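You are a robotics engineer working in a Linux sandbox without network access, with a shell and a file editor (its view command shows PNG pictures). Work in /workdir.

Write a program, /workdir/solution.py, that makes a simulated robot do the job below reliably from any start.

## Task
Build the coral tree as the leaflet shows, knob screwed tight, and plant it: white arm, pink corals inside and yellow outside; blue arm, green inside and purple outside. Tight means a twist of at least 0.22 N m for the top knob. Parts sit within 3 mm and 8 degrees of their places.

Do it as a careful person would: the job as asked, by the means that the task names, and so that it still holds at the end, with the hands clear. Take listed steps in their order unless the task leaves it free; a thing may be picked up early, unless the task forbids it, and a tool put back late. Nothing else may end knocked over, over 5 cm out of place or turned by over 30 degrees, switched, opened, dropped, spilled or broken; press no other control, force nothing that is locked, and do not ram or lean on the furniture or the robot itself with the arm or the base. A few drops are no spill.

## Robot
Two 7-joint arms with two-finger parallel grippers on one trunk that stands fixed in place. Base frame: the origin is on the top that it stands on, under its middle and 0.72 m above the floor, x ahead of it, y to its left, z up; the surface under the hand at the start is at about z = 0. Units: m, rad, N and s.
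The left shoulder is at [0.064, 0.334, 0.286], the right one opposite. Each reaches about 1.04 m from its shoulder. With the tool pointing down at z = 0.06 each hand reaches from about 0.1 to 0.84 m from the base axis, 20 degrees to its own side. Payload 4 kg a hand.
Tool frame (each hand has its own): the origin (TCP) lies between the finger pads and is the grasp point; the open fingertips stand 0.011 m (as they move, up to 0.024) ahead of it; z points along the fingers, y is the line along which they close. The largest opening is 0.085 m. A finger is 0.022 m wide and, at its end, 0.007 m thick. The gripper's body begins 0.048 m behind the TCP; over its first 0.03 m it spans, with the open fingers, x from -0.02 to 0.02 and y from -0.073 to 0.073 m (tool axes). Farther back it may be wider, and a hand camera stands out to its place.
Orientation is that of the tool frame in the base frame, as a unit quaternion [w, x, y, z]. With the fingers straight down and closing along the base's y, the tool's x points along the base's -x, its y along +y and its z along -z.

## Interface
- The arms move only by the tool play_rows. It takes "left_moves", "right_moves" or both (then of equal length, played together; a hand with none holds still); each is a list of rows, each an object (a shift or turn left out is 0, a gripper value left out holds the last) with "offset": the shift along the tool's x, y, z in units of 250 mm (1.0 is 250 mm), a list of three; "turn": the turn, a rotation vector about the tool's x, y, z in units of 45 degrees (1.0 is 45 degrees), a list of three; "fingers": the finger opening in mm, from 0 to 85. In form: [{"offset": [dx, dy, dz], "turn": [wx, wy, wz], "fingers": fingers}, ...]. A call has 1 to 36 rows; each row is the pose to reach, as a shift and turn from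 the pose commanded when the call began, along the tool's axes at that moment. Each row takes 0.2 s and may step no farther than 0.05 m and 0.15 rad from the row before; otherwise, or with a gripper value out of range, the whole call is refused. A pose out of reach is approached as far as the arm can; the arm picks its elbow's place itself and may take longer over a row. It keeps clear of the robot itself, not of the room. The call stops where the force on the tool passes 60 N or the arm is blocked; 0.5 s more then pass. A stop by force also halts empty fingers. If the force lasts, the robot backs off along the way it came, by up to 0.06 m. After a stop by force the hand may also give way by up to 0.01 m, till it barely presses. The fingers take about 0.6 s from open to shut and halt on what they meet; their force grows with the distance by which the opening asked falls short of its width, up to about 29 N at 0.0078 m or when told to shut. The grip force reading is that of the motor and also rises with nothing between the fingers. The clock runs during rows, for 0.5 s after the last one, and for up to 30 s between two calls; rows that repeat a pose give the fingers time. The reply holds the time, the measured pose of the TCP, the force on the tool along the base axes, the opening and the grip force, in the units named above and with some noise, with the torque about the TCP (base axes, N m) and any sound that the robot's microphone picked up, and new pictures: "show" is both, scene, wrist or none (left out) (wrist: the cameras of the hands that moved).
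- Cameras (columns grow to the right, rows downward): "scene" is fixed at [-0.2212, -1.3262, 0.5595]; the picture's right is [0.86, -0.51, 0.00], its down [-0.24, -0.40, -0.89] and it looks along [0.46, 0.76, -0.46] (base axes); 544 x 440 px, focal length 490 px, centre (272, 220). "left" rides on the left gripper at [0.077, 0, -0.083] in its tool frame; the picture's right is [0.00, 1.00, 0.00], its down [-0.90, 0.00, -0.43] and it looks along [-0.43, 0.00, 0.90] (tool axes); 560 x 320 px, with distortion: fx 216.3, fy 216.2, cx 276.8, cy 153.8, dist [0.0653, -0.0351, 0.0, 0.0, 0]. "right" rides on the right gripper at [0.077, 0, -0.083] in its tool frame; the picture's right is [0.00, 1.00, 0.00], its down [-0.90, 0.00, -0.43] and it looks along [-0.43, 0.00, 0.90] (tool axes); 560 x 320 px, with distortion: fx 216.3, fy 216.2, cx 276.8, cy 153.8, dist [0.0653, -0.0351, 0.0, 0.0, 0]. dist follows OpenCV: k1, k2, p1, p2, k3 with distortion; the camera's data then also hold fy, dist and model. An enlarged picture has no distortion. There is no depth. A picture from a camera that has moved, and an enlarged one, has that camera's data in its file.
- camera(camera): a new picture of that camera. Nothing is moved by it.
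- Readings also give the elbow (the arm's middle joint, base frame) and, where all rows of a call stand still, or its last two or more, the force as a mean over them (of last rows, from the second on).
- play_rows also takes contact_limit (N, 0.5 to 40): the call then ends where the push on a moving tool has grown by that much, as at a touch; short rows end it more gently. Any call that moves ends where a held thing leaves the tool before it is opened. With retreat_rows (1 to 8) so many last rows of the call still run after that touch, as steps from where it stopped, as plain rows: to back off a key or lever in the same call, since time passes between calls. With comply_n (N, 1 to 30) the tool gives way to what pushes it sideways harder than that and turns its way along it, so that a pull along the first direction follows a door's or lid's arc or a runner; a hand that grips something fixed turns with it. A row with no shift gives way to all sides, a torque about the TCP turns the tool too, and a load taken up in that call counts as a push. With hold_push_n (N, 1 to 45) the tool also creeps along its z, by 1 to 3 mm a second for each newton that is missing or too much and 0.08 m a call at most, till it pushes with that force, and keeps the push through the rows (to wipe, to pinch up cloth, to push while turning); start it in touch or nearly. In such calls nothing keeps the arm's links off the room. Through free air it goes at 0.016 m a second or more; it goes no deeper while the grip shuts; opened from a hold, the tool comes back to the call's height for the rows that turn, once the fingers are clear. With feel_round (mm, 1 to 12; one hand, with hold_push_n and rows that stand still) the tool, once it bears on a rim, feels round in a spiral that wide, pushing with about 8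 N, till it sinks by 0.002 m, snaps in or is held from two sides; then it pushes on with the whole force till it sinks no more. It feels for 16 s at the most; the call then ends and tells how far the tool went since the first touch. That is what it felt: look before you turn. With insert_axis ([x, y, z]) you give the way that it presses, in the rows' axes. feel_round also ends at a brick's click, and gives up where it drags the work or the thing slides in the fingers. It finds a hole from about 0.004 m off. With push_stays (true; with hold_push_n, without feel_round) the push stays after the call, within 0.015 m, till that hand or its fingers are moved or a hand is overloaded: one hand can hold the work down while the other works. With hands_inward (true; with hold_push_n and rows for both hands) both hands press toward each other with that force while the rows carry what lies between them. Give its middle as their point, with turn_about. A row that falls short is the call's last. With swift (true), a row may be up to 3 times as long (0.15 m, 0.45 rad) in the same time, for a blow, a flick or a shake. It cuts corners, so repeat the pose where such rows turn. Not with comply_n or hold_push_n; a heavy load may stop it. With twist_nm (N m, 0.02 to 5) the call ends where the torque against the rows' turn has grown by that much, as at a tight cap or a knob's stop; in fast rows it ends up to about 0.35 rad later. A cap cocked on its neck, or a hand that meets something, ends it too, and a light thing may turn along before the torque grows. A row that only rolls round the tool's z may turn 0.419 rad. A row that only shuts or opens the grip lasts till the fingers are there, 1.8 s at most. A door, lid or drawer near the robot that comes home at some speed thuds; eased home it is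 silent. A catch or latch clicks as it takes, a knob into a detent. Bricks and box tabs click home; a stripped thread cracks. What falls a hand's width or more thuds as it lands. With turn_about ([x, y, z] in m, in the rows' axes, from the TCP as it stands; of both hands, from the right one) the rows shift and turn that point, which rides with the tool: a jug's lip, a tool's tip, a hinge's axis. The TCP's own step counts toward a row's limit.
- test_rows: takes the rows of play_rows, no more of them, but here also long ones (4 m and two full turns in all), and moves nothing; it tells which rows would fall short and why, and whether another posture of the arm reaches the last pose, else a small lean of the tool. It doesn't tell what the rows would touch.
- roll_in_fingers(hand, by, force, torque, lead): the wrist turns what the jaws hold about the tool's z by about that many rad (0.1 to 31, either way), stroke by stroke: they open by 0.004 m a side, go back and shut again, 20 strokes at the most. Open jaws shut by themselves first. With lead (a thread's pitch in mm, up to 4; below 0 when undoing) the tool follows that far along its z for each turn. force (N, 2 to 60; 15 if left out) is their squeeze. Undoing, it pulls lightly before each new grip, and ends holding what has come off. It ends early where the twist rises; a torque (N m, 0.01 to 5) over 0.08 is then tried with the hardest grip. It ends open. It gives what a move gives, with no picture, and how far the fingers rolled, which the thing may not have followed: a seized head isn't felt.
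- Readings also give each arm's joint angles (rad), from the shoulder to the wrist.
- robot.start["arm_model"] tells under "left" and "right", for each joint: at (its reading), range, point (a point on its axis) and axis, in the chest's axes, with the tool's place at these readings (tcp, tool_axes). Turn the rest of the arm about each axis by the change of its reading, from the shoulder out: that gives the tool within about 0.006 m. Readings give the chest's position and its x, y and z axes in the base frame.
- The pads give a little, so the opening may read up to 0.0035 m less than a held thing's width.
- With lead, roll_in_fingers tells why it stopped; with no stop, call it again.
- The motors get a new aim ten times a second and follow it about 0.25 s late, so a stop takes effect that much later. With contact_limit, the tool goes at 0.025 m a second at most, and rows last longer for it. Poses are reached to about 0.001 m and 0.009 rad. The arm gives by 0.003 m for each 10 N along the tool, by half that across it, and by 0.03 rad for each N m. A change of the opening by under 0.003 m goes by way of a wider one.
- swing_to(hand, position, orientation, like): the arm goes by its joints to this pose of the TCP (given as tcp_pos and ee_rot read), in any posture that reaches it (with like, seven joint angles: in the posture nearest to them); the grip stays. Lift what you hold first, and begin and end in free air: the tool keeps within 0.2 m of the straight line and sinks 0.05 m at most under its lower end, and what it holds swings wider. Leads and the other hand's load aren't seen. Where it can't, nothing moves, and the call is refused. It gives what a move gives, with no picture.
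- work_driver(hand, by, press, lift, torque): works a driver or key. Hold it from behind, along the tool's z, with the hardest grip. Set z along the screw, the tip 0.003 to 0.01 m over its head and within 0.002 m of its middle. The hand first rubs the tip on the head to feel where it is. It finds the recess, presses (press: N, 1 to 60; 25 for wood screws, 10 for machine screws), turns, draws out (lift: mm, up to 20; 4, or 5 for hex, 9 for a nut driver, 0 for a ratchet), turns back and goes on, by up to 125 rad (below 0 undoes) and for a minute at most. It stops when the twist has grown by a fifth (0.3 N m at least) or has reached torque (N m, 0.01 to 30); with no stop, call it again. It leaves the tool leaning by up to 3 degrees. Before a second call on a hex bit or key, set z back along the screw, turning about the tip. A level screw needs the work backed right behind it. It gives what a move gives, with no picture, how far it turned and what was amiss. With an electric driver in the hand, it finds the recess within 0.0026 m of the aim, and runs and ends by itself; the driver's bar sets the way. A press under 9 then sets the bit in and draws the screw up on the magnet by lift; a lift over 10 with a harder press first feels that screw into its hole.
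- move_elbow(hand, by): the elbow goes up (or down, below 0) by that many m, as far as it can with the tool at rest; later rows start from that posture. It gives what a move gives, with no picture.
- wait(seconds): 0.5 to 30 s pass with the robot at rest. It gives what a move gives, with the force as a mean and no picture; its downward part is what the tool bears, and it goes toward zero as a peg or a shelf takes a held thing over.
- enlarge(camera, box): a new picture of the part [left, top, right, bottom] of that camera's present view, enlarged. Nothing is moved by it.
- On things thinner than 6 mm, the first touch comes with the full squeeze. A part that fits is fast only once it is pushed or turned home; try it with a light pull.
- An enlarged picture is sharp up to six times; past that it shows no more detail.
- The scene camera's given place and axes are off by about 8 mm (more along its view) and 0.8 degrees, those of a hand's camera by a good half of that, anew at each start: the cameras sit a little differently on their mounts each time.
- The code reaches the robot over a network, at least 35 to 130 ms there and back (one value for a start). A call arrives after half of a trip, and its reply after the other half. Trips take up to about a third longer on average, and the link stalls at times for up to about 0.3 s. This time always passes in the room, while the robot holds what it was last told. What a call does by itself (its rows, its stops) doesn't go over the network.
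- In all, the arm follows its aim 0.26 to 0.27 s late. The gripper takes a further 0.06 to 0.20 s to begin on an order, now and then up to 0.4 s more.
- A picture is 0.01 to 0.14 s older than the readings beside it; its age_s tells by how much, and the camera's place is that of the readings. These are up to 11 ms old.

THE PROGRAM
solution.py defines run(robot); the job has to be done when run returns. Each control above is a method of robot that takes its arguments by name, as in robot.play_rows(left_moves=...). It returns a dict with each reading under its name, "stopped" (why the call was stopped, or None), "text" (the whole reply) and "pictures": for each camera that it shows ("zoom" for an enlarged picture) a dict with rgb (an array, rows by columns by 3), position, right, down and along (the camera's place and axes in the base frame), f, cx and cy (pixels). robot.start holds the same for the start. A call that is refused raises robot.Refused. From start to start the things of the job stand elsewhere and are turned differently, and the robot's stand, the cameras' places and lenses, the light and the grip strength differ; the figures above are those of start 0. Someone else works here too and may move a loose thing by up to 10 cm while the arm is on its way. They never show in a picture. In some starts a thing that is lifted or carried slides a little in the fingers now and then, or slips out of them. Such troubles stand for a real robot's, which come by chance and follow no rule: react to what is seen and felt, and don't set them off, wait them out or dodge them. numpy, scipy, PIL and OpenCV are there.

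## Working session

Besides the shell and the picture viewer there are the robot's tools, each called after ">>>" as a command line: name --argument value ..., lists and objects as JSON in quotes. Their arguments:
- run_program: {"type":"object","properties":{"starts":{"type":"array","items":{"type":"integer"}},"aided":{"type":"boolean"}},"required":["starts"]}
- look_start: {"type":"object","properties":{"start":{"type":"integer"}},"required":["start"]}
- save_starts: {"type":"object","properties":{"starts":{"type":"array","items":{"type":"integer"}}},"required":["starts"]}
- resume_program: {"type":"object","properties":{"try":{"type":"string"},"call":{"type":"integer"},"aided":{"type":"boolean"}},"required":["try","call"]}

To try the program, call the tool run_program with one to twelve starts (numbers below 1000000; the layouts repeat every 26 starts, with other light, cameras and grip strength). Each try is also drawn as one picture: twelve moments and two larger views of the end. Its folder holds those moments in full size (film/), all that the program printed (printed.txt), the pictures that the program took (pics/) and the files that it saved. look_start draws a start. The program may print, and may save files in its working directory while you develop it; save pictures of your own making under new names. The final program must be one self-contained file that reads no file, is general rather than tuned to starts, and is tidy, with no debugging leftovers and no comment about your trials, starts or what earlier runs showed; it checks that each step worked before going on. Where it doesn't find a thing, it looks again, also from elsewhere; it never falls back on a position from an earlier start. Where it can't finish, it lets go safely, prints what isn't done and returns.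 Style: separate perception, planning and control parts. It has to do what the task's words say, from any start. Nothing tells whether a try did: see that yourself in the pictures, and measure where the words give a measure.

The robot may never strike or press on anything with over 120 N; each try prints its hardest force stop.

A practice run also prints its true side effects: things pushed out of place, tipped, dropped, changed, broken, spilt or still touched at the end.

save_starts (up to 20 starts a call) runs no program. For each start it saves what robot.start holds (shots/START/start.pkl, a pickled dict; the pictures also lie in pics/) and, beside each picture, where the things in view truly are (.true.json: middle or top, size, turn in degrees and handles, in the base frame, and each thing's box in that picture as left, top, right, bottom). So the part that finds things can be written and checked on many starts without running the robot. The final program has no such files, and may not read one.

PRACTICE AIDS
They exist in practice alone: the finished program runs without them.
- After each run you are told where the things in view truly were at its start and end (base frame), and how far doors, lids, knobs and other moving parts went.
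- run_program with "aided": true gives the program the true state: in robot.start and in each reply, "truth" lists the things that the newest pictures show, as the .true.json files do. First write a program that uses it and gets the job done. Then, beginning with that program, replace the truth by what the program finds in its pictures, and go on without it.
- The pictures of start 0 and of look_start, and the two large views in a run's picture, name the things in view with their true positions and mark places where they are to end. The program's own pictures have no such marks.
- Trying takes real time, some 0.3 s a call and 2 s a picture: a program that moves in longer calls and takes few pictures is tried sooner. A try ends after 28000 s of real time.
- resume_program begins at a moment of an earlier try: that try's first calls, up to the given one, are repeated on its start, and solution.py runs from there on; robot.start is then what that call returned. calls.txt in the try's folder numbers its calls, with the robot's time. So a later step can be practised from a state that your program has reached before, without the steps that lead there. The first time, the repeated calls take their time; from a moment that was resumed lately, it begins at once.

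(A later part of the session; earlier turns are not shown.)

```bash
cd /workdir && ls && wc -l src/*.py && cat src/1_geometry.py src/2_kit.py
```

```text
ba0.py
build.py
core.py
dev.py
ed.py
ev.sh
fit.py
lg.sh
logx.py
mkscenes.py
mock.py
mont.py
ov.py
pics
rect.py
runs
scenes
sh.py
shots
show.py
solution.py
src
st.py
start0
t1.py
t10.py
t11.py
t12.py
t13.py
t2.py
t3.py
t4.py
t5.py
t6.py
t7.py
t8.py
t9.py
tmp
topview.py
xlib.py
  182 src/1_geometry.py
  221 src/2_kit.py
  402 src/3_perception.py
  247 src/4_scene.py
  418 src/5_planning.py
  188 src/6_control.py
  287 src/7_job.py
 1945 total
"""Builds the coral tree as its leaflet shows, screws the knob tight and plants the corals.

The file has six parts: geometry, the kit, perception, planning, control and the job itself.
Poses are 4 x 4 matrices in the base frame unless said otherwise; units are m, rad, N and N m.
"""
import itertools
import math
from contextlib import contextmanager, suppress
from dataclasses import dataclass, field, replace
from functools import lru_cache

import cv2
import numpy as np
from scipy.optimize import least_squares, linear_sum_assignment
from scipy.spatial.transform import Rotation

# ======================================================================================
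# Geometry
# ======================================================================================

X, Y, Z = np.eye(3)
DEGREE = np.pi / 180


def frame(position=(0, 0, 0), rotation=None):
    pose = np.eye(4)
    pose[:3, 3] = position
    if rotation is not None:
        pose[:3, :3] = rotation
    return pose


def shift(x=0.0, y=0.0, z=0.0):
    return frame((x, y, z))


def turn(vector):
    return frame(rotation=cv2.Rodrigues(np.asarray(vector, float))[0])


def twist(six):
    """The pose given by a shift and a rotation vector."""
    return frame(six[:3]) @ turn(six[3:])


def on_table(x, y, yaw=0.0, z=0.0):
    return twist((x, y, z, 0, 0, yaw))


def inverse(pose):
    return frame(-pose[:3, 3] @ pose[:3, :3], pose[:3, :3].T)


def apply(pose, points):
    return np.asarray(points) @ pose[:3, :3].T + pose[:3, 3]


def rotation_vector(pose):
    return Rotation.from_matrix(pose[:3, :3]).as_rotvec()


def distance(a, b):
    return float(np.linalg.norm(a[:3, 3] - b[:3, 3]))


def angle(a, b):
    return float(np.arccos(np.clip((np.sum(a[:3, :3] * b[:3, :3]) - 1) / 2, -1, 1)))


def step_between(a, b):
    """The shift and rotation vector that lead from a to b, in a's axes."""
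    step = inverse(a) @ b
    return np.r_[step[:3, 3], rotation_vector(step)]


def straight(a, b):
    """Poses along the straight way from a to b."""
    n = math.ceil(max(distance(a, b) / 0.02, angle(a, b) / 0.12, 1))
    step = step_between(a, b)
    return [a @ twist(step * k / n) for k in range(n + 1)]


def lean(pose):
    """The angle between the pose's z and the vertical."""
    return math.acos(np.clip(pose[2, 2], -1, 1))


def pointing_down(yaw, tilt=0.0):
    """Tool axes with the fingers down; a positive tilt brings the camera over the fingertips."""
    return turn(Z * yaw) @ turn(Y * (np.pi + tilt))


def ring(radius, z, x=0.0, y=0.0, corners=24):
    a = np.arange(corners) * 2 * np.pi / corners
    return np.c_[x + radius * np.cos(a), y + radius * np.sin(a), np.full(corners, z)]


def rectangle(length, width, z):
    return np.array([(a * length / 2, b * width / 2, z) for a, b in ((1, 1), (-1, 1), (-1, -1), (1, -1))])


def ball(centre, radius):
    k = np.arange(160) + 0.5
    z = 1 - k / 80
    flat = np.sqrt(1 - z * z)
    return np.add(centre, radius * np.c_[flat * np.cos(2.39996 * k), flat * np.sin(2.39996 * k), z])


class Solid:
    """A box or an upright cylinder, kept as ten planes so that many are tested at once."""

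    NORMALS = np.vstack([ring(1, 0, corners=8), Z, -Z])

    def __init__(self, pose, size, is_round=False):
        self.pose, self.size, self.is_round = pose, np.array(size, float), is_round
        reach = np.abs(self.NORMALS) @ self.size / 2
        if is_round:
            reach[:8] = self.size[0] / 2
        normals = self.NORMALS @ pose[:3, :3].T
        self.planes = np.c_[normals, -reach - normals @ pose[:3, 3]].astype(np.float32)
        half = np.abs(pose[:3, :3]) @ self.size / 2
        self.low, self.high = pose[:3, 3] - half, pose[:3, 3] + half

    def moved(self, pose):
        return Solid(pose @ self.pose, self.size, self.is_round)

    def grown(self, margin):
        return Solid(self.pose, self.size + 2 * margin, self.is_round)

    def corners(self):
        shape = ring(0.5, 0, corners=12) if self.is_round else rectangle(1, 1, 0)
        return apply(self.pose, np.vstack([shape - Z / 2, shape + Z / 2]) * self.size)

    def gap(self, points):
        """A lower bound of each point's distance; below zero inside."""
        flat = np.reshape(points, (-1, 3)).astype(np.float32)
        return (self.planes[:, :3] @ flat.T + self.planes[:, 3:]).max(0).reshape(np.shape(points)[:-1])

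    def spheres(self, largest=0.010):
        """Rows of (x, y, z, radius) that fill the solid and mark its corners."""
        radius = min(largest, self.size.min() / 2)
        room = self.size / 2 - radius
        axes = [np.linspace(-r, r, int(np.ceil(2 * r / (1.6 * radius) - 1e-6)) + 1) for r in room]
        centres = np.array(list(itertools.product(*axes)))
        if self.is_round:
            out = np.linalg.norm(centres[:, :2], axis=1, keepdims=True)
            centres[:, :2] *= np.minimum(1, room[0] / (out + 1e-9))
        return np.vstack([np.insert(apply(self.pose, centres), 3, radius, axis=1),
                          np.insert(self.corners(), 3, 0, axis=1)])


def block(xs, ys, zs):
    spans = np.array([xs, ys, zs], float)
    return Solid(frame(spans.mean(1)), np.ptp(spans, axis=1))


def slab(length, width, foot, top, x=0.0, y=0.0, is_round=False):
    return Solid(shift(x, y, (foot + top) / 2), (length, width, top - foot), is_round)


def cylinder(diameter, foot, top, x=0.0, y=0.0):
    return slab(diameter, diameter, foot, top, x, y, is_round=True)


def rod(start, end, diameter):
    along = np.subtract(end, start)
    axes = Rotation.align_vectors([along], [Z])[0].as_matrix()
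    return Solid(frame(start + along / 2, axes), (diameter, diameter, np.linalg.norm(along)), is_round=True)


def hidden(eye, points, solids, margin=0.0):
    """For each point, whether one of the solids, grown by the margin, stands between it and the eye."""
    if not solids or not len(points):
        return np.zeros(len(points), bool)
    planes = np.array([s.planes for s in solids], float)
    at_eye = (planes[..., :3] @ eye + planes[..., 3] - margin)[..., None]
    slope = planes[..., :3] @ (points - eye).T + 1e-12
    crossing = -at_eye / slope
    enter = np.where(slope < 0, crossing, 0).max(1)
    leave = np.where(slope > 0, crossing, 1).min(1)
    return (np.maximum(enter, 0) < np.minimum(leave, 0.985)).any(0)


# ======================================================================================
# The kit, the leaflet's steps and the shape of the robot
# ======================================================================================


@dataclass(eq=False)
class Contour:
    """A convex shape whose outline shows in a picture: one of its cues is higher inside than outside."""
    corners: np.ndarray
    cues: str                       # names, parted by spaces
    facing: np.ndarray = None       # set for a flat shape, which is seen from this side only
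    is_hole: bool = False


@dataclass(eq=False)
class Kind:
    """A kind of thing. Its frame lies in the middle of its body's underside, x along the long side."""
    name: str
    size: tuple                     # of the body, which is what the fingers hold
    colour: str
    contours: list
    fits: int = 2                   # in how many turns about z it fits its seat; 0 for any
    is_round: bool = False
    extras: list = field(default_factory=list)      # solids besides the body
    peg: float = 0.0                # length of the peg under the body

    def __post_init__(self):
        self.solids = [slab(*self.size[:2], 0, self.size[2], is_round=self.is_round)] + self.extras
        self.middle = Z * self.size[2] / 2
        self.corners = np.vstack([solid.corners() for solid in self.solids])
        self.grip_floor = 0.0018 if self.size[2] < 0.02 else max(0.005, self.size[2] - 0.028)
        self.radius = max(np.linalg.norm(c.corners - self.middle, axis=1).max() for c in self.contours)


def through_holes(height, square=True, round_at=(), radius=0.0055, colour="dark"):
    holes = []
    for z, facing in ((height, Z), (0.0, -Z)):
        shapes = [rectangle(0.021, 0.021, z)] * square + [ring(radius, z, x) for x in round_at]
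        holes += [Contour(shape, "warm" if colour == "blue" else "dark", facing, is_hole=True) for shape in shapes]
    return holes


def bright_part(name, size, colour, fits, round_at=(), is_round=False):
    """A part whose top face stands out from its shaded sides."""
    faces = [Contour(ring(size[0] / 2, z, corners=36) if is_round else rectangle(*size[:2], z), colour, facing)
             for z, facing in ((size[2], Z), (0.0, -Z))]
    return Kind(name, size, colour, faces + through_holes(size[2], True, round_at, colour=colour), fits, is_round)


def dark_part(name, size, fits, holes, bevel=0.0003):
    """A part of which the silhouette stands out."""
    corners = np.vstack([rectangle(size[0] - 2 * bevel, size[1] - 2 * bevel, z) for z in (bevel, size[2] - bevel)])
    return Kind(name, size, "dark", [Contour(corners, "dark")] + holes, fits)


@lru_cache(None)
def close_up(kind):
    """The kind as it shows between the fingers: with both its faces and its silhouette, against any background."""
    faces = [contour for contour in kind.contours if not contour.is_hole]
    if faces[0].facing is not None:
        more = [Contour(np.vstack([face.corners for face in faces]), kind.colour + " white dark")]
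    else:
        more = [Contour(faces[0].corners[4:], "white dark", Z)] * (kind.colour == "dark")
    return replace(kind, contours=kind.contours + more)


@lru_cache(None)
def peg_hole(colour):
    """The mouth of a hole for a coral's peg in a face of that colour."""
    return Kind("hole", (0.011, 0.011, 0.0), colour, through_holes(0.0, False, (0.0,), colour=colour)[:1], 0, True)


def coral(colour, height, limbs):
    """A grey disc with a peg below and coloured limbs above, each (start, end, radius) in mm."""
    contours = [Contour(np.vstack([ball(a, r), ball(b, r)]) / 1000, colour) for a, b, r in limbs]
    contours.append(Contour(np.vstack([ring(0.0137, 0.0005), ring(0.0137, 0.0075)]), "white"))
    return Kind(colour + " coral", (0.028, 0.028, 0.008), colour, contours, 0, True,
                [cylinder(0.027, 0.010, height), cylinder(0.010, -0.016, 0)], peg=0.016)


PLATE_TOP, POST_TOP, STUD_TOP, PIN_TOP = 0.012, 0.168, 0.185, 0.033
PINS = [(x, y) for x in (-0.072, 0.072) for y in (-0.016, 0.016)]
TRAY_HOLES = [shift(x, y, 0.022) for x in (-0.081, -0.027, 0.027, 0.081) for y in (-0.028, 0.028)]

STAND = Kind("stand", (0.22, 0.13, PLATE_TOP), "slate",
             [Contour(rectangle(0.219, 0.129, PLATE_TOP - 0.0003), "slate", Z),
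              Contour(np.vstack([ring(0.004, POST_TOP), ring(0.004, STUD_TOP - 0.001)]), "white")],
             extras=[slab(0.02, 0.02, 0, POST_TOP), cylinder(0.009, POST_TOP, STUD_TOP)]
             + [cylinder(0.009, 0, PIN_TOP, x, y) for x, y in PINS])
TRAY = dark_part("tray", (0.22, 0.11, 0.022), 2, [])
WEIGHT = dark_part("ballast weight", (0.06, 0.048, 0.016), 2, through_holes(0.016, False, (-0.016, 0.016), 0.005), 0.0005)
SHORT_COLLAR = dark_part("short collar", (0.03, 0.03, 0.025), 4, through_holes(0.025))
LONG_COLLAR = bright_part("long collar", (0.03, 0.03, 0.05), "white", 4)
WHITE_ARM = bright_part("white arm", (0.31, 0.036, 0.012), "white", 2, (-0.13, -0.08, 0.08, 0.13))
BLUE_ARM = bright_part("blue arm", (0.26, 0.036, 0.012), "blue", 2, (-0.11, -0.06, 0.06, 0.11))
TAG = bright_part("number tag", (0.048, 0.048, 0.008), "yellow", 4, is_round=True)
KNOB = Kind("top knob", (0.036, 0.036, 0.035), "orange",
            [Contour(np.vstack([ring(0.0177, 0.0), ring(0.0177, 0.026), ring(0.011, 0.035)]), "orange")], 0, True)
PINK = coral("pink", 0.038, [((0, 0, 21), (0, 0, 24), 13.5)])
GREEN = coral("green", 0.030, [((0, 0, 17), (0, 0, 18), 12)])
YELLOW = coral("yellow", 0.053, [((0, 0, 8), (0, 0, 50), 3)])
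PURPLE = coral("purple", 0.045, [((0, 0, 8), (0, 0, 40), 8)])
ARMS, CORALS = (WHITE_ARM, BLUE_ARM), (PINK, GREEN, YELLOW, PURPLE)

LEAFLET_WIDTH, LEAFLET_SLOPE = 0.42, 62 * DEGREE
THREAD_LENGTH, THREAD_PITCH = 0.005, 0.001
TIGHT = 0.22


@dataclass(eq=False)
class Step:
    """A step of the leaflet: a part sinks by `depth` into its seat, which is given in the frame of its base."""
    kind: Kind
    base: Kind
    seat: np.ndarray
    depth: float


def leaflet_steps():
    steps = [Step(WEIGHT, STAND, on_table(x, 0, 90 * DEGREE, PLATE_TOP), PIN_TOP - PLATE_TOP) for x in (-0.072, 0.072)]
    height = PLATE_TOP
    for kind, yaw in ((LONG_COLLAR, 0), (WHITE_ARM, 0), (LONG_COLLAR, 0), (BLUE_ARM, 90), (SHORT_COLLAR, 0), (TAG, 0)):
        steps.append(Step(kind, STAND, on_table(0, 0, yaw * DEGREE, height), STUD_TOP - height))
        height += kind.size[2]
    steps.append(Step(KNOB, STAND, shift(z=height + THREAD_LENGTH), STUD_TOP - height - THREAD_LENGTH))
    for kind, base, x in ((PINK, WHITE_ARM, 0.08), (YELLOW, WHITE_ARM, 0.13),
                          (GREEN, BLUE_ARM, 0.06), (PURPLE, BLUE_ARM, 0.11)):
        steps += [Step(kind, base, shift(side * x, 0, base.size[2]), kind.peg) for side in (-1, 1)]
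    return steps


STEPS = leaflet_steps()
KIT = [STAND, TRAY] + [step.kind for step in STEPS]

CAMERA_MOUNT = shift(0.077, 0, -0.0827) @ turn(Y * -25.5 * DEGREE) @ turn(Z * 90 * DEGREE)
TRUNK = [cylinder(0.11, 0, 0.1), block((-0.12, 0.08), (-0.03, 0.03), (0, 0.105)), rod((0, 0, 0.1), (-0.2, 0, 0.85), 0.06)]


def fingertip(opening):
    """How far the fingertips stand ahead of the TCP: they move on an arc."""
    return 0.05715 * np.sqrt(1 - ((opening / 2 - 0.0052) / 0.05715) ** 2) - 0.0327


def hand_shape(opening):
    """The hand in the tool frame, as three lists of solids: fingers, knuckles, and all behind them."""
    half, tip = opening / 2, fingertip(opening)
    fingers, knuckles = [], []
    for side in (-1, 1):
        fingers += [block((-0.011, 0.011), side * np.add(half, (0, 0.007)), (tip - 0.038, tip)),
                    block((-0.009, 0.009), side * np.add(half, (0.005, 0.0145)), (tip - 0.038, tip - 0.008))]
        knuckles += [block((-0.019, 0.019), side * np.add(half, (0, 0.034)), (tip - 0.054, tip - 0.036)),
                     block((-0.020, 0.020), (side * 0.3 * half, side * min(half + 0.046, 0.075)), (-0.056, tip - 0.050))]
    behind = [block((-0.020, 0.020), (-0.073, 0.073), (-0.100, -0.048)),        # body
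              block((-0.055, -0.031), (-0.013, 0.013), (-0.126, -0.084)),       # cable socket
              block((0.067, 0.102), (-0.014, 0.014), (-0.119, -0.083)),         # hand camera
              block((0.036, 0.072), (-0.010, 0.010), (-0.128, -0.098)),         # its stalk
              block((0.038, 0.081), (-0.047, 0.047), (-0.178, -0.142)),         # housing on the wrist
              cylinder(0.080, -0.150, -0.086)]                                  # coupling
    return fingers, knuckles, behind


class Kinematics:
    """An arm whose shoulder axes meet, as do those of its wrist; with all joints at zero it points straight up."""

    def __init__(self, model, chest):
        placed, points, axes = chest, [], []
        for reading, point, axis in zip(model["at"], model["point"], np.array(model["axis"])):
            points.append(apply(placed, point))
            axes.append(placed[:3, :3] @ axis)
            placed = placed @ frame(point) @ turn(-reading * axis) @ inverse(frame(point))
        tool = placed @ frame(model["tcp"], np.transpose(model["tool_axes"]))
        self.signs = np.sign(np.sum(axes, axis=1))
        self.shoulder = np.r_[points[0][:2], points[1][2]]
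        self.lengths = np.diff([points[1][2], points[3][2], points[5][2], tool[2, 3]])
        self.flange = frame(rotation=tool[:3, :3])
        self.low, self.high = np.transpose(model["range"])
        self.column = cylinder(0.115, 0, self.shoulder[2] + 0.14, *self.shoulder[:2])

    def forward(self, joints):
        """The places of the elbow and the wrist, and the tool's pose."""
        a = self.signs * joints
        pose, places = frame(self.shoulder), []
        for k, length in enumerate(self.lengths):
            pose = pose @ turn(Z * a[2 * k]) @ turn(Y * a[2 * k + 1]) @ shift(z=length)
            places.append(pose[:3, 3])
        return places[0], places[1], pose @ turn(Z * a[6]) @ self.flange

    def wrist(self, tool):
        return tool[:3, 3] - self.lengths[2] * tool[:3, 2]

    def solve(self, tool, near=None):
        """The joint angles that give this pose with the elbow up, or None; `near` keeps the wrist from flipping."""
        upper, fore, _ = self.lengths
        x, y, z = self.wrist(tool) - self.shoulder
        bend = (x * x + y * y + z * z - upper ** 2 - fore ** 2) / (2 * upper * fore)
        if abs(bend) > 0.95:
            return None
        swing, elbow = math.atan2(y, x), math.acos(bend)
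        lift = math.atan2(math.hypot(x, y), z) - math.atan2(fore * math.sin(elbow), upper + fore * bend)
        rest = (turn(Z * swing) @ turn(Y * (lift + elbow))).T @ tool @ self.flange.T
        side = math.copysign(1, rest[0, 2] if near is None else
                             rest[0, 2] * math.cos(near[4]) + rest[1, 2] * math.sin(self.signs[4] * near[4]))
        return self.signs * (swing, lift, 0, elbow, math.atan2(side * rest[1, 2], side * rest[0, 2]),
                             side * math.acos(max(-1, min(1, rest[2, 2]))),
                             math.atan2(side * rest[2, 1], -side * rest[2, 0]))

    def strain(self, joints):
        """A cost that rises near the joints' ends."""
        if joints is None:
            return math.inf
        left = np.minimum(joints - self.low, self.high - joints)
        left[3] = min(left[3], joints[3] - 0.3)
        return math.inf if left.min() < 0.03 else float((np.maximum(1 - left / 0.25, 0) ** 2).sum())

    def links(self, joints):
        """The column, the upper arm and the forearm as solids."""
        elbow, wrist, tool = self.forward(joints)
        ends = np.vstack([np.linspace(self.shoulder, elbow, 4), wrist, apply(tool, -0.15 * Z)])
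        return [self.column] + [rod(a, b, 0.1) for a, b in zip(ends, ends[1:])]
```

```bash
cd /workdir && cat src/3_perception.py
```

```text
# ======================================================================================
# Perception
# ======================================================================================

# For each cue: its weights on red, green and blue, and the relative step at a clear edge.
CUES = {
    "white": ((0.33, 0.34, 0.33), 0.22),
    "dark": ((-0.33, -0.34, -0.33), 0.45),
    "slate": ((-1, 0, 1), 0.14),
    "blue": ((-1, 0, 1), 0.5),
    "warm": ((1, 0, -1), 0.5),
    "yellow": ((0.5, 0.5, -1), 0.4),
    "orange": ((1, -0.7, -0.3), 0.5),
    "pink": ((0.8, -1, 0.2), 0.25),
    "green": ((-0.5, 1, -0.5), 0.25),
    "purple": ((0.4, -1, 0.6), 0.25),
}


class Camera:
    """What has been learnt of a hand's camera: its true seat on its mount, and its colour cast."""

    def __init__(self):
        self.error = np.zeros(6)
        self.gains = None
        self.is_calibrated = False


class View:
    """An undistorted picture of a hand's camera."""

    def __init__(self, picture, camera, tool, hand_solids):
        self.camera, self.tool, self.hand_solids = camera, tool, hand_solids
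        self.raw = picture["rgb"]
        self.given = camera_place(picture)
        self.focal, self.centre = picture["f"], np.array([picture["cx"], picture["cy"]]) - 0.5
        self.size = np.array(self.raw.shape[1::-1])
        self._images = {}
        self.refresh()

    def refresh(self):
        """Takes over the camera's newest calibration."""
        self.pose = self.given @ twist(self.camera.error)
        self.eye = self.pose[:3, 3]
        self.rgb = self.raw.astype(np.float32) * (1 if self.camera.gains is None else self.camera.gains)
        self._images.clear()

    def balance(self):
        """Sets the camera's gains so that the table in this wide view is grey."""
        self.camera.gains = self.table_colour().mean() / self.table_colour()
        self.refresh()

    def project(self, points, pose=None):
        pose = self.pose if pose is None else pose
        local = (points - pose[:3, 3]) @ pose[:3, :3]
        return self.centre + self.focal * local[..., :2] / np.maximum(local[..., 2:], 1e-3)

    def scale(self, point):
        """Pixels for each metre at that point."""
        return self.focal / max((point - self.eye) @ self.pose[:3, 2], 0.02)

    def contains(self, pixels, border=3):
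        return ((pixels >= border) & (pixels < self.size - 1 - border)).all(-1)

    def cue(self, name, blur=0.7):
        key = (name, round(blur, 1))
        if key not in self._images:
            self._images[key] = cv2.GaussianBlur(self.rgb @ np.float32(CUES[name][0]), (0, 0), key[1])
        return self._images[key]

    def steps(self, name, blur):
        """The cue's gradient, scaled so that a clear edge has a length of one."""
        key = (name, round(blur, 1), "steps")
        if key not in self._images:
            cue = self.cue(name, blur)
            gradient = np.dstack([cv2.Sobel(cue, -1, 1, 0), cv2.Sobel(cue, -1, 0, 1)]) / 8
            gain = 2.2 * np.hypot(blur, 1.0) / CUES[name][1] / (self.cue("white", blur) + 15)
            self._images[key] = (gradient * gain[..., None]).astype(np.float32)
        return self._images[key]

    def mask(self, solids):
        """The pixels that these solids cover."""
        mask = np.zeros(self.raw.shape[:2], np.uint8)
        for solid in solids:
            corners = solid.corners()
            if ((corners - self.eye) @ self.pose[:3, 2]).min() > 0.005:
                cv2.fillConvexPoly(mask, cv2.convexHull(self.project(corners).astype(np.int32)), 1)
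        return mask > 0

    def table_colour(self):
        """The commonest colour that is not dark, which is that of the table in a wide view."""
        if "table" not in self._images:
            pixels = self.rgb[~self.mask(self.hand_solids)][::7]
            light = pixels.mean(1)
            low, high = np.percentile(light, (40, 80))
            self._images["table"] = np.median(pixels[(light >= low) & (light <= high)], axis=0)
        return self._images["table"]

    def likeness(self, colour):
        """For each pixel, from 0 to 1, how well it goes with that colour."""
        def ramp(value, low, high):
            return np.clip((value - low) / (high - low), 0, 1)

        def over(a, b):
            return (a - b) / (a + b + 12)

        if colour in self._images:
            return self._images[colour]
        r, g, b = cv2.split(self.rgb)
        light = (r + g + b) / self.table_colour().sum()
        rules = {
            "white": lambda: ramp(light, 0.3, 1.3) * ramp(abs(over(r, b)), 0.3, 0.15),
            "dark": lambda: ramp(light, 0.52, 0.2),
            "slate": lambda: ramp(over(b, r), 0.04, 0.1) * ramp(over(b, r), 0.4, 0.3) * ramp(light, 0.2, 0.35),
            "blue": lambda: ramp(over(b, r), 0.25, 0.4) * ramp(over(g, r), 0.05, 0.15),
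            "yellow": lambda: ramp(over(g, b), 0.16, 0.3) * ramp(over(r, g), 0.3, 0.2) * ramp(over(r, g), -0.06, 0),
            "orange": lambda: ramp(over(r, g), 0.2, 0.35) * ramp(over(g, b), 0.0, 0.12),
            "pink": lambda: ramp(over(r, g), 0.08, 0.16) * ramp(over(b, g), 0.0, 0.05) * ramp(over(r, b), -0.03, 0.03),
            "green": lambda: ramp(over(g, r), 0.04, 0.1) * ramp(over(g, b), 0.04, 0.12),
            "purple": lambda: ramp(over(b, g), 0.18, 0.3) * ramp(over(r, g), 0.02, 0.08) * ramp(over(b, r), 0.05, 0.15),
        }
        return self._images.setdefault(colour, rules[colour]().astype(np.float32))


def camera_place(picture):
    axes = np.array([picture["right"], picture["down"], picture["along"]]).T
    return frame(picture["position"], Rotation.from_matrix(axes).as_matrix())


def sample(image, pixels):
    """The image's values at a two-dimensional array of pixel positions."""
    return cv2.remap(image, pixels.astype(np.float32), None, cv2.INTER_LINEAR, borderMode=cv2.BORDER_REPLICATE)


def outline(view, kind, pose, blockers, count=160):
    """Points on the kind's contours that the view would show, in the kind's frame.

    Gives the points, their inward normals in the picture, their contours' numbers, and the share in sight.
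    """
    eye = apply(inverse(pose), view.eye)
    loops = []
    for number, contour in enumerate(kind.contours):
        sight = eye - contour.corners.mean(0)
        if contour.facing is None or sight @ contour.facing > 0.15 * np.linalg.norm(sight):
            pixels = view.project(apply(pose, contour.corners))
            order = cv2.convexHull(pixels.astype(np.float32), returnPoints=False)[:, 0]
            order = np.r_[order, order[0]]
            along = np.r_[0, np.cumsum(np.linalg.norm(np.diff(pixels[order], axis=0), axis=1) + 1e-9)]
            loops.append((number, contour.corners[order], pixels[order], along))
    density = count / max(sum(math.sqrt(loop[3][-1]) for loop in loops), 1)
    points, normals, numbers = [np.zeros((0, 3))], [np.zeros((0, 2))], [np.zeros(0, int)]
    for number, corners, pixels, along in loops:
        n = int(np.clip(along[-1] / np.clip(math.sqrt(along[-1]) / density, 1.5, 10), 8, 600))
        at = (np.arange(n) + 0.5) * along[-1] / n
        side = np.searchsorted(along, at) - 1
        length = np.diff(along)[side, None]
        points.append(corners[side] + (corners[side + 1] - corners[side]) * (at - along[side])[:, None] / length)
        normals.append((pixels[side + 1] - pixels[side])[:, ::-1] * (-1, 1) / length)
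        numbers.append(np.full(n, number))
    points, normals, numbers = map(np.concatenate, (points, normals, numbers))
    placed = apply(pose, points)
    seen = view.contains(view.project(placed))
    seen[seen] = ~hidden(view.eye, placed[seen], view.hand_solids + list(blockers), 0.0015)
    return points[seen], normals[seen], numbers[seen], seen.mean() if len(seen) else 0.0


@dataclass(eq=False)
class Edges:
    """Edges found in a view, each with the point of the kind's contours that it belongs to."""
    view: View
    points: np.ndarray
    normals: np.ndarray
    numbers: np.ndarray
    pixels: np.ndarray
    strength: np.ndarray
    trust: np.ndarray       # low where a dark thing meets its own shadow
    in_sight: float

    def misses(self, pose, camera_pose=None):
        """By how many pixels each point lies inside its edge."""
        return ((self.view.project(apply(pose, self.points), camera_pose) - self.pixels) * self.normals).sum(1)


def find_edges(view, kind, pose, blockers, reach):
    """Looks across each contour, `reach` to either side, for the step in the contour's cue."""
    points, normals, numbers, in_sight = outline(view, kind, pose, blockers)
    pixels = view.project(apply(pose, points))
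    strength = np.zeros(len(points))
    span = max(2.0, reach * view.scale(apply(pose, kind.middle)))
    offsets = np.arange(-np.ceil(span) - 2.5, np.ceil(span) + 2.6, 0.5)
    for number in np.unique(numbers):
        cues, mine = kind.contours[number].cues.split(), numbers == number
        lines = pixels[mine, None] + normals[mine, None] * offsets[:, None]
        aside = normals[mine, None, ::-1] * (1.2, -1.2)
        profiles = np.array([sum(sample(view.cue(cue), lines + k * aside) for k in (-1, 0, 1)) / 3 / CUES[cue][1]
                             for cue in cues])
        light = sample(view.cue("white"), lines)[:, 5:-5]
        slope = profiles[..., 6:-2] - profiles[..., 2:-6]
        before, here, after = slope[..., :-2], slope[..., 1:-1], slope[..., 2:]
        contrast = (profiles[..., 10:] - profiles[..., :-10]) / (light + 15)
        contrast = np.where((here >= before) & (here > after) & (here > 0), contrast, 0)
        best = np.argmax(contrast.max(0) * np.exp(-(offsets[5:-5] / span) ** 2), axis=1)
        each = np.arange(len(best))
        at = (contrast.argmax(0)[each, best], each, best)
        fine = 0.25 * (after[at] - before[at]) / np.maximum(2 * here[at] - before[at] - after[at], 1e-6)
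        pixels[mine] += normals[mine] * (offsets[5:-5][best] + np.clip(fine, -0.25, 0.25))[:, None]
        strength[mine] = np.clip((contrast[at] - 0.2) / 0.6, 0, 1)
    at_foot = apply(pose, points)[:, 2] < min(kind.solids[0].moved(pose).low[2], PLATE_TOP) + 0.002
    return Edges(view, points, normals, numbers, pixels, strength,
                 strength * np.where(at_foot & (kind.colour == "dark"), 0.05, 1), in_sight)


@dataclass(eq=False)
class Sighting:
    pose: np.ndarray
    quality: float          # the share of the contours in sight that lies on edges
    edges: list

    @property
    def in_sight(self):
        return max(e.in_sight for e in self.edges)


PLANAR, TURNING = (0.02, 0.02, 0, 0, 0, 0.5), (0, 0, 0, 0, 0, 0.05)


def refine(views, kind, pose, blockers=(), plane=None, freedom=PLANAR, reaches=(0.003, 0.0015, 0.001)):
    """Fits the kind's contours to the edges near them.

    `freedom` tells how far the thing may shift along and turn about the axes of `plane`, by default the table's.
    """
    plane = frame(apply(pose, kind.middle)) if plane is None else plane
    moves = np.diag(freedom)[np.nonzero(freedom)]
    local = inverse(plane) @ pose
    amounts = np.zeros(len(moves))
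    scales = [view.scale(plane[:3, 3]) for view in views]
    tolerances = [max(0.7, 0.0003 * scale) for scale in scales]
    for reach in reaches:
        edges = [find_edges(view, kind, pose, blockers, reach) for view in views]
        trust = np.concatenate([e.trust for e in edges])

        def misses(values):
            moved = plane @ twist(values @ moves) @ local
            return np.concatenate([e.misses(moved) / t for e, t in zip(edges, tolerances)])

        for softness in (reach / 0.0007, 1.5, 1.0):
            now = misses(amounts)
            slopes = np.array([(misses(amounts + d) - now) / 1e-3 for d in np.eye(len(moves)) * 1e-3])
            weighted = slopes * trust / (1 + (now / softness) ** 2)
            amounts -= np.linalg.solve(weighted @ slopes.T + 10 * np.eye(len(moves)), weighted @ now + 10 * amounts)
        pose = plane @ twist(amounts @ moves) @ local
    strength = np.concatenate([e.strength for e in edges])
    quality = np.mean(strength * np.exp(-(misses(amounts) / 2) ** 2)) if len(strength) >= 12 else 0.0
    return Sighting(pose, float(quality), edges)


def search(view, kind, pose, spread, turns, blockers=(), plane=None):
    """The pose that suits the view best among shifts of up to `spread` in the plane and those turns in it."""
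    plane = frame(apply(pose, kind.middle)) if plane is None else plane
    scale = view.scale(plane[:3, 3])
    step = max(spread / 8, 0.001, 1.2 / scale)
    line = np.arange(-np.ceil(spread / step), np.ceil(spread / step) + 1) * step
    shifts = np.array(list(itertools.product(line, line))) @ plane[:3, :2].T
    best = (-np.inf, pose)
    for by in turns:
        turned = plane @ turn(Z * by) @ inverse(plane) @ pose
        points, normals, numbers, _ = outline(view, kind, turned, blockers, 80)
        total = np.zeros(len(shifts))
        for number in np.unique(numbers):
            mine = numbers == number
            pixels = view.project(apply(turned, points[mine]) + shifts[:, None])
            steps = np.array([sample(view.steps(cue, max(0.7, 0.45 * step * scale)), pixels)
                              for cue in kind.contours[number].cues.split()])
            across = (steps * normals[mine]).sum(-1)
            along = abs(steps[..., 0] * normals[mine, 1] - steps[..., 1] * normals[mine, 0])
            total += (np.tanh(np.maximum(across - 0.5 * along, 0).max(0) * 0.8) * view.contains(pixels)).sum(1)
        score = total / (len(points) + 5) - 0.02 * np.linalg.norm(shifts, axis=1) / spread
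        if score.max() > best[0]:
            best = (score.max(), frame(shifts[score.argmax()]) @ turned)
    return best[1]


def turns_within(kind, limit):
    """Turns of up to `limit` to either side, close enough to each other for a search."""
    n = int(np.ceil(limit / min(0.003 / kind.radius, 0.12)))
    return sorted(np.linspace(-limit, limit, 2 * n + 1), key=abs)


def locate(view, kind, pose, blockers=(), spread=0.010, swivel=0.1, plane=None):
    """Finds a thing that is near that pose."""
    rough = search(view, kind, pose, spread, turns_within(kind, swivel), blockers, plane)
    return refine([view], kind, rough, blockers, plane)


def between_pads(kind, in_hand):
    """A pose in the tool frame as the shut pads leave it: centred between them and square to them."""
    closing = in_hand[1, :3]
    across = closing * (1, 1, 0) if kind.is_round else np.round(closing)
    across = in_hand[:3, :3] @ across / np.linalg.norm(across)
    squared = turn(np.cross(across, Y)) @ in_hand
    return shift(y=-apply(squared, kind.middle)[1]) @ squared


def locate_held(view, kind, in_hand):
    """Finds a held thing, which may have slid along the pads."""
    pads = view.tool @ frame(0.014 * Z, np.transpose([Z, X, Y]))
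    return locate(view, close_up(kind), view.tool @ in_hand, spread=0.008, swivel=0.3, plane=pads)


def colour_share(view, kind, pose, blockers=()):
    """How well the pixels just within the kind's outline go with its colour."""
    points, normals, numbers, _ = outline(view, kind, pose, blockers)
    own = np.array([c.cues.startswith(kind.colour) and not c.is_hole for c in kind.contours])[numbers]
    if not own.any():
        return 0.0
    pixels = view.project(apply(pose, points[own])) + normals[own] * 0.0023 * view.scale(apply(pose, kind.middle))
    return float(sample(view.likeness(kind.colour), pixels[None]).mean())


def table_map(view, image, height, cell, blockers=()):
    """The image as seen from straight above, for things of that height: (map, where it is valid, cell places)."""
    xs = np.arange(-0.12, 0.66, cell)
    ys = view.eye[1] + np.arange(-0.66, 0.66, cell)
    places = np.dstack(np.meshgrid(xs, ys) + (np.full((len(ys), len(xs)), height),))
    pixels = view.project(places)
    valid = view.contains(pixels) & (sample(view.mask(view.hand_solids + list(blockers)).astype(np.float32), pixels) == 0)
    left, top, width, rows = cv2.boundingRect(valid.astype(np.uint8))
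    part = np.s_[top:top + max(rows, 1), left:left + max(width, 1)]
    return sample(image, pixels[part]), valid[part], places[part]


def stencil(kind, pose, cell):
    """A filter that answers to the kind's colour within its outline from above, and not around it or in its holes."""
    half = int((kind.radius + 0.012) / cell)
    body, holes = np.zeros((2, 2 * half + 1, 2 * half + 1), np.uint8)
    for contour in kind.contours:
        if contour.is_hole or contour.cues == kind.colour:
            corners = (apply(pose, contour.corners) - apply(pose, kind.middle))[:, :2] / cell + half
            cv2.fillConvexPoly(holes if contour.is_hole else body,
                               cv2.convexHull(np.round(corners * 16).astype(np.int32)), 1, shift=4)
    holes = cv2.erode(holes, np.ones((2, 2), np.uint8)) * (kind.colour != "dark")
    around = cv2.dilate(body, np.ones((2 * int(0.008 / cell) + 1,) * 2, np.uint8)) - body
    face = body * (1 - holes)
    hole_weight = 0.6 if holes.sum() > 4 else 0.0
    return (face / face.sum() - hole_weight * holes / max(holes.sum(), 1)
            - (1 - hole_weight) * around / around.sum()).astype(np.float32)


def detect(view, kind, blockers=(), rest=np.eye(4), most=5):
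    """Sightings of the kind anywhere in a wide view, lying on the table in the pose `rest` turned about z."""
    cell = 0.002 if kind.radius < 0.05 else 0.004
    middle = apply(rest, kind.middle)
    height = kind.solids[0].moved(rest).high[2] if kind.contours[0].facing is not None else middle[2]
    likeness, valid, places = table_map(view, view.likeness(kind.colour), height, cell, blockers)
    if valid.sum() < 100:
        return []
    likeness = np.where(valid, likeness, np.median(likeness[valid]))
    period = 2 * np.pi / (kind.fits or 24) if rest[2, 2] > 0.99 else 2 * np.pi
    yaws = np.linspace(0, period, int(np.ceil(period / min(0.012 / kind.radius, 0.27))), endpoint=False)
    answers = np.array([cv2.filter2D(likeness, -1, stencil(kind, turn(Z * yaw) @ rest, cell),
                                     borderType=cv2.BORDER_REPLICATE) for yaw in yaws])
    best = answers.max(0) * valid
    sightings = []
    for _ in range(most):
        at = np.unravel_index(best.argmax(), best.shape)
        if best[at] < 0.15:
            break
        best[np.linalg.norm(places - places[at], axis=2) < max(0.02, kind.size[1] / 2)] = 0
        pose = on_table(*places[at][:2], yaws[answers[:, at[0], at[1]].argmax()]) @ shift(*-middle[:2]) @ rest
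        swivel = period / 2 if kind.radius < 0.05 and kind.fits else period / len(yaws)
        seen = locate(view, kind, pose, blockers, 0.004 + 2 * cell, swivel)
        seen.quality *= min(1.0, colour_share(view, kind, seen.pose, blockers) / 0.55) * min(1.0, seen.in_sight / 0.7)
        sightings.append(seen)
    return sorted(sightings, key=lambda s: -s.quality)


def fit_camera(camera, groups):
    """Finds the camera's seat on its mount. Each group holds one thing's sightings; gives the things' poses."""
    starts = [max(group, key=lambda s: s.quality).pose for group in groups]
    expected = np.array([0.004, 0.004, 0.008, 0.008, 0.008, 0.008])

    def poses_of(values):
        return [pose @ on_table(*own[:3]) for pose, own in zip(starts, values[6:].reshape(-1, 4))]

    def misses(values):
        seat, rows = twist(values[:6]), []
        for group, pose, swell in zip(groups, poses_of(values), values[9::4]):
            for sighting in group:
                edges = sighting.edges[0]
                off = edges.misses(pose, edges.view.given @ seat) / edges.view.scale(pose[:3, 3]) + swell
                rows.append(off[edges.trust > 0.6])
        return rows

    def costs(values):
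        return np.concatenate([np.concatenate(misses(values)) / 0.0004, values[:6] / expected, values[9::4] / 0.0003])

    guess = np.r_[camera.error, np.zeros(4 * len(groups))]
    values = least_squares(costs, guess, loss="soft_l1", x_scale=1e-3, max_nfev=40).x
    camera.error = values[:6]
    return poses_of(values)
```

```bash
cd /workdir && cat src/4_scene.py
```

```text
def find_leaflet(views, stand):
    """The middle of the leaflet's foot. It leans back behind the stand, where the views agree on its print."""
    across, up = np.meshgrid(np.arange(-0.36, 0.36, 0.003), np.arange(0.01, 0.14, 0.003))
    face = np.dstack([up * math.cos(LEAFLET_SLOPE), across, up * math.sin(LEAFLET_SLOPE)])
    prints = [(view.cue("white", 1.5) - view.cue("white", 6)) * ~view.mask(view.hand_solids) for view in views]
    window = np.ones(round(LEAFLET_WIDTH / 0.003))
    best = (-math.inf, None)
    for x, yaw in itertools.product(np.arange(0.07, 0.34, 0.005), np.arange(-12, 13, 2) * DEGREE):
        foot = on_table(stand[0, 3] + x, stand[1, 3], yaw)
        pixels = [view.project(apply(foot, face)) for view in views]
        patches = np.array([sample(image, at) * view.contains(at) for view, image, at in zip(views, prints, pixels)])
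        agreement = (patches.sum(0) ** 2 - (patches ** 2).sum(0)).sum(0)
        score = np.convolve(agreement, window, "same")
        if score.max() > best[0]:
            best = (score.max(), foot @ shift(y=across[0, score > 0.98 * score.max()].mean() if score.max() > 0 else 0))
    return best[1]


def leaning_wall(foot, width):
    """A thick wall that rises from the y axis of this frame and leans back toward its x, like a leaflet."""
    run = UNKNOWN_HEIGHT / math.tan(LEAFLET_SLOPE)
    face = block((0, 0.15), (-width / 2, width / 2), (0, UNKNOWN_HEIGHT / math.sin(LEAFLET_SLOPE)))
    back = block((run, 1.0), (-width / 2, width / 2), (0, UNKNOWN_HEIGHT))
    return [face.moved(foot @ turn(Y * (np.pi / 2 - LEAFLET_SLOPE))), back.moved(foot)]


LANDMARKS = (STAND, BLUE_ARM, WHITE_ARM, TAG, KNOB, TRAY)
UNKNOWN_HEIGHT = 0.3        # what stands on parts of the table that have not been looked at may be this tall
SURROUNDINGS = [block((-1, 1), (-2, 2), (-0.1, 0)), block((0.72, 1), (-2, 2), (0, 1.5))]    # table, and beyond it


@dataclass(eq=False)
class Thing:
    kind: Kind
    pose: np.ndarray
    base: "Thing" = None        # what it sits on, if not on the table
    state: str = "loose"        # or "held", "lost" or "fitted"

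    @property
    def stands(self):
        """Whether it rests at a known place."""
        return self.state in ("loose", "fitted") and (self.base is None or self.base.stands)

    @property
    def root(self):
        """The lowest thing of the stack that it belongs to."""
        return self.base.root if self.base else self

    @property
    def solids(self):
        return [solid.moved(self.pose) for solid in self.kind.solids]

    @property
    def middle(self):
        return apply(self.pose, self.kind.middle)

    def lose(self):
        self.state, self.base = "lost", None


class Scene:
    """What is known of the things on the table."""

    def __init__(self, fixtures):
        self.things = []
        self.fixtures = fixtures
        self.leaflet = []
        self.span = None        # the stretch of y in which the table is known to hold nothing but the kit
        self.unknown = [block((-0.3, 1), (-2, 2), (0, UNKNOWN_HEIGHT))]

    def all(self, kind, state=None):
        return [thing for thing in self.things if thing.kind is kind and state in (None, thing.state)]

    def missing(self):
        return [kind for kind in dict.fromkeys(KIT) if len(self.all(kind)) < KIT.count(kind)]

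    def lost(self):
        return [thing for thing in self.things if thing.state == "lost"]

    def standing(self, without=()):
        return [thing for thing in self.things if thing.stands and thing not in without]

    def lying_about(self, without=()):
        """The parts that lie on the table by themselves."""
        return [thing for thing in self.standing(without) if thing.base is None and thing.kind not in (STAND, TRAY)]

    def obstacles(self, without=()):
        solids = SURROUNDINGS + TRUNK + self.leaflet + self.unknown
        for thing in self.standing(without):
            solids += [solid.grown(0.002) for solid in thing.solids] if thing in self.lying_about() else thing.solids
        return solids

    def blockers(self, thing=None):
        """What may hide the thing from a camera."""
        floor = thing.solids[0].low[2] + 0.003 if thing else 0.0
        others = [other for other in self.things if other is not thing and (other.stands or other.state == "held")]
        solids = self.fixtures + self.leaflet + [solid for other in others for solid in other.solids]
        return [solid for solid in solids if solid.high[2] > floor]

    def move(self, thing, pose):
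        """Notes a thing's new pose; what sits on it goes along."""
        change = pose @ inverse(thing.pose)
        thing.pose = pose
        for other in self.things:
            if other.base is thing:
                self.move(other, change @ other.pose)

    @contextmanager
    def supposing(self, poses):
        """For the time being, takes these things to be at those poses."""
        before = {thing: thing.pose for thing in poses}
        for thing in poses:
            thing.pose = poses[thing]
        yield
        for thing in poses:
            thing.pose = before[thing]

    def sight(self, view, thing, spread, swivel):
        """The best fit of the thing near its noted pose, rated by edges and colour."""
        blockers = self.blockers(thing)
        seen = locate(view, thing.kind, thing.pose, blockers, spread, swivel * bool(thing.kind.fits))
        seen.quality *= min(1.0, colour_share(view, thing.kind, seen.pose, blockers) / 0.55)
        return seen

    def update(self, view, thing, least=0.6, spread=0.012, swivel=0.15):
        """Corrects the thing's pose if it shows clearly. Gives whether it shows at all."""
        seen = self.sight(view, thing, spread, swivel)
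        if seen.quality > least:
            self.move(thing, seen.pose)
        return seen.quality > 0.42 and distance(seen.pose, thing.pose) < 0.003

    def update_by_hole(self, view, base, place):
        """Shifts the base to where the view shows its hole for a peg. Gives whether the hole shows."""
        seen = locate(view, peg_hole(base.kind.colour), base.pose @ place, self.blockers(base), 0.01, 0.0)
        is_clear = seen.quality > 0.75 and seen.in_sight > 0.7
        if is_clear:
            self.move(base.root, frame((seen.pose - base.pose @ place)[:3, 3]) @ base.root.pose)
        return is_clear

    def is_at_hand(self, view, thing):
        """Whether the thing lies between the open fingers."""
        return locate(view, close_up(thing.kind), thing.pose, self.blockers(thing), 0.003, 0.0).quality > 0.33

    def lacks(self, view, coral):
        """Whether the coral's place is in sight and its colour does not show there."""
        shares, weights = crown_shares([view], [coral.pose], self.blockers(coral))
        return weights[0] > 0.01 and shares[0, CORALS.index(coral.kind)] < 0.05

    def review(self, view):
        """Updates the things that a view from above ought to show plainly, and notes those that are gone."""
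        for thing in self.standing():
            sight = view.eye - thing.middle
            if not thing.stands or sight[2] < 0.85 * np.linalg.norm(sight):
                continue
            if thing.kind.peg:
                if self.lacks(view, thing):
                    thing.lose()
            elif outline(view, thing.kind, thing.pose, self.blockers(thing))[3] < (0.3 if thing.kind is STAND else 0.5):
                continue
            elif thing.base and thing.kind in ARMS:
                self.move(thing, refine([view], thing.kind, thing.pose, self.blockers(thing), None, TURNING,
                                        (0.007, 0.003, 0.0015)).pose)
            elif not thing.base and not self.update(view, thing):
                thing.lose()

    def candidates(self, views, kind, rest=np.eye(4)):
        """Sightings of the kind where nothing else is known to be, judged in all views; best first."""
        blockers, found = self.blockers(), []
        sightings = [seen for view in views for seen in detect(view, kind, blockers, rest) if seen.quality > 0.35]
        for seen in sorted(sightings, key=lambda s: -s.quality):
            if all(distance(seen.pose, other.pose) > 0.015 for other in found):
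                showing = [view for view in views if outline(view, kind, seen.pose, blockers)[3] > 0.8 * seen.in_sight]
                seen = refine(showing or [seen.edges[0].view], kind, seen.pose, blockers)
                share = np.mean([colour_share(edges.view, kind, seen.pose, blockers) for edges in seen.edges])
                seen.quality *= min(1.0, share / 0.55) * min(1.0, seen.in_sight / 0.7)
                if kind is TRAY:
                    planted = sum(len(self.all(coral, "fitted")) for coral in CORALS)
                    shares = np.sort(coral_shares(views, seen.pose).max(1))[min(planted, 7):]
                    seen.quality *= 0.5 + min(0.9, 2 * shares.mean())
                if kind not in LANDMARKS and any(solid.gap(seen.pose[:3, 3]) < 0.01 for solid in self.unknown):
                    seen.quality *= 0.7
                found.append(seen)
        return sorted(found, key=lambda s: -s.quality)

    def discover(self, views, kinds, least=0.56):
        """Adds the things of these kinds that are still missing and show clearly in the views."""
        for kind in kinds:
            for seen in self.candidates(views, kind) if kind in self.missing() else ():
                if seen.quality > least and kind in self.missing() and all(
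                        distance(seen.pose, twin.pose) > 0.9 * kind.size[1] for twin in self.all(kind)):
                    self.things.append(Thing(kind, seen.pose))

    def read_tray(self, views):
        """Notes which coral stands in which hole of the tray."""
        tray = self.all(TRAY)[0]
        _, kinds = linear_sum_assignment(np.tile(coral_shares(views, tray.pose), 2), maximize=True)
        self.things = [thing for thing in self.things if thing.kind not in CORALS]
        self.things += [Thing(CORALS[k % 4], tray.pose @ hole, tray) for k, hole in zip(kinds, TRAY_HOLES)]

    def calibrate(self, views):
        """Calibrates the camera that took these views on the well-marked things that several of them show."""
        for spread in (0.025, 0.006):
            groups = {}
            for thing in self.standing():
                if thing.kind in LANDMARKS:
                    blockers = self.blockers(thing)
                    group = [locate(view, thing.kind, thing.pose, blockers, spread, 0.03) for view in views
                             if outline(view, thing.kind, thing.pose, blockers)[3] > 0.5]
                    groups[thing] = [seen for seen in group if seen.quality > 0.5]
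            groups = {thing: group for thing, group in groups.items() if len(group) > 1}
            if not groups:
                return False
            for thing, pose in zip(groups, fit_camera(views[0].camera, list(groups.values()))):
                self.move(thing, pose)
            for view in views:
                view.refresh()
        return True

    def free_holes(self, tray, coral):
        others = self.standing([tray, coral])
        return [hole for hole in TRAY_HOLES if all(distance(tray.pose @ hole, other.pose) > 0.03 for other in others)]

    def fence(self):
        """Takes the table between the outermost things of the kit as known, and walls in the rest."""
        ys = [y for thing in self.standing() for solid in thing.solids for y in (solid.low[1], solid.high[1])]
        self.span = (min(ys) + 0.06, max(ys) - 0.1)
        self.unknown = (leaning_wall(on_table(0.3, min(ys) - 0.04, -np.pi / 2), 1.2)
                        + leaning_wall(on_table(0.3, max(ys) + 0.04, np.pi / 2), 1.2))


def crown_shares(views, poses, blockers=()):
    """For corals at these poses: how much of each coral's colour shows at their crowns, and how well they are seen."""
    points = np.array([apply(pose, ball((0, 0, 0.022), 0.008)) for pose in poses])
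    total, weights = np.zeros((len(points), len(CORALS))), np.full(len(points), 1e-6)
    for view in views:
        pixels, sights = view.project(points), view.eye - points.mean(1)
        weight = (sights[:, 2] / np.linalg.norm(sights, axis=1)) ** 6 * view.contains(pixels).all(1)
        weight *= ~hidden(view.eye, points.mean(1), view.hand_solids + list(blockers), 0.003)
        total += np.transpose([sample(view.likeness(kind.colour), pixels).mean(1) * weight for kind in CORALS])
        weights += weight
    return total / weights[:, None], weights


def coral_shares(views, tray):
    """For each hole of a tray at that pose, how much of each coral's colour shows above it."""
    return crown_shares(views, tray @ TRAY_HOLES)[0]
```

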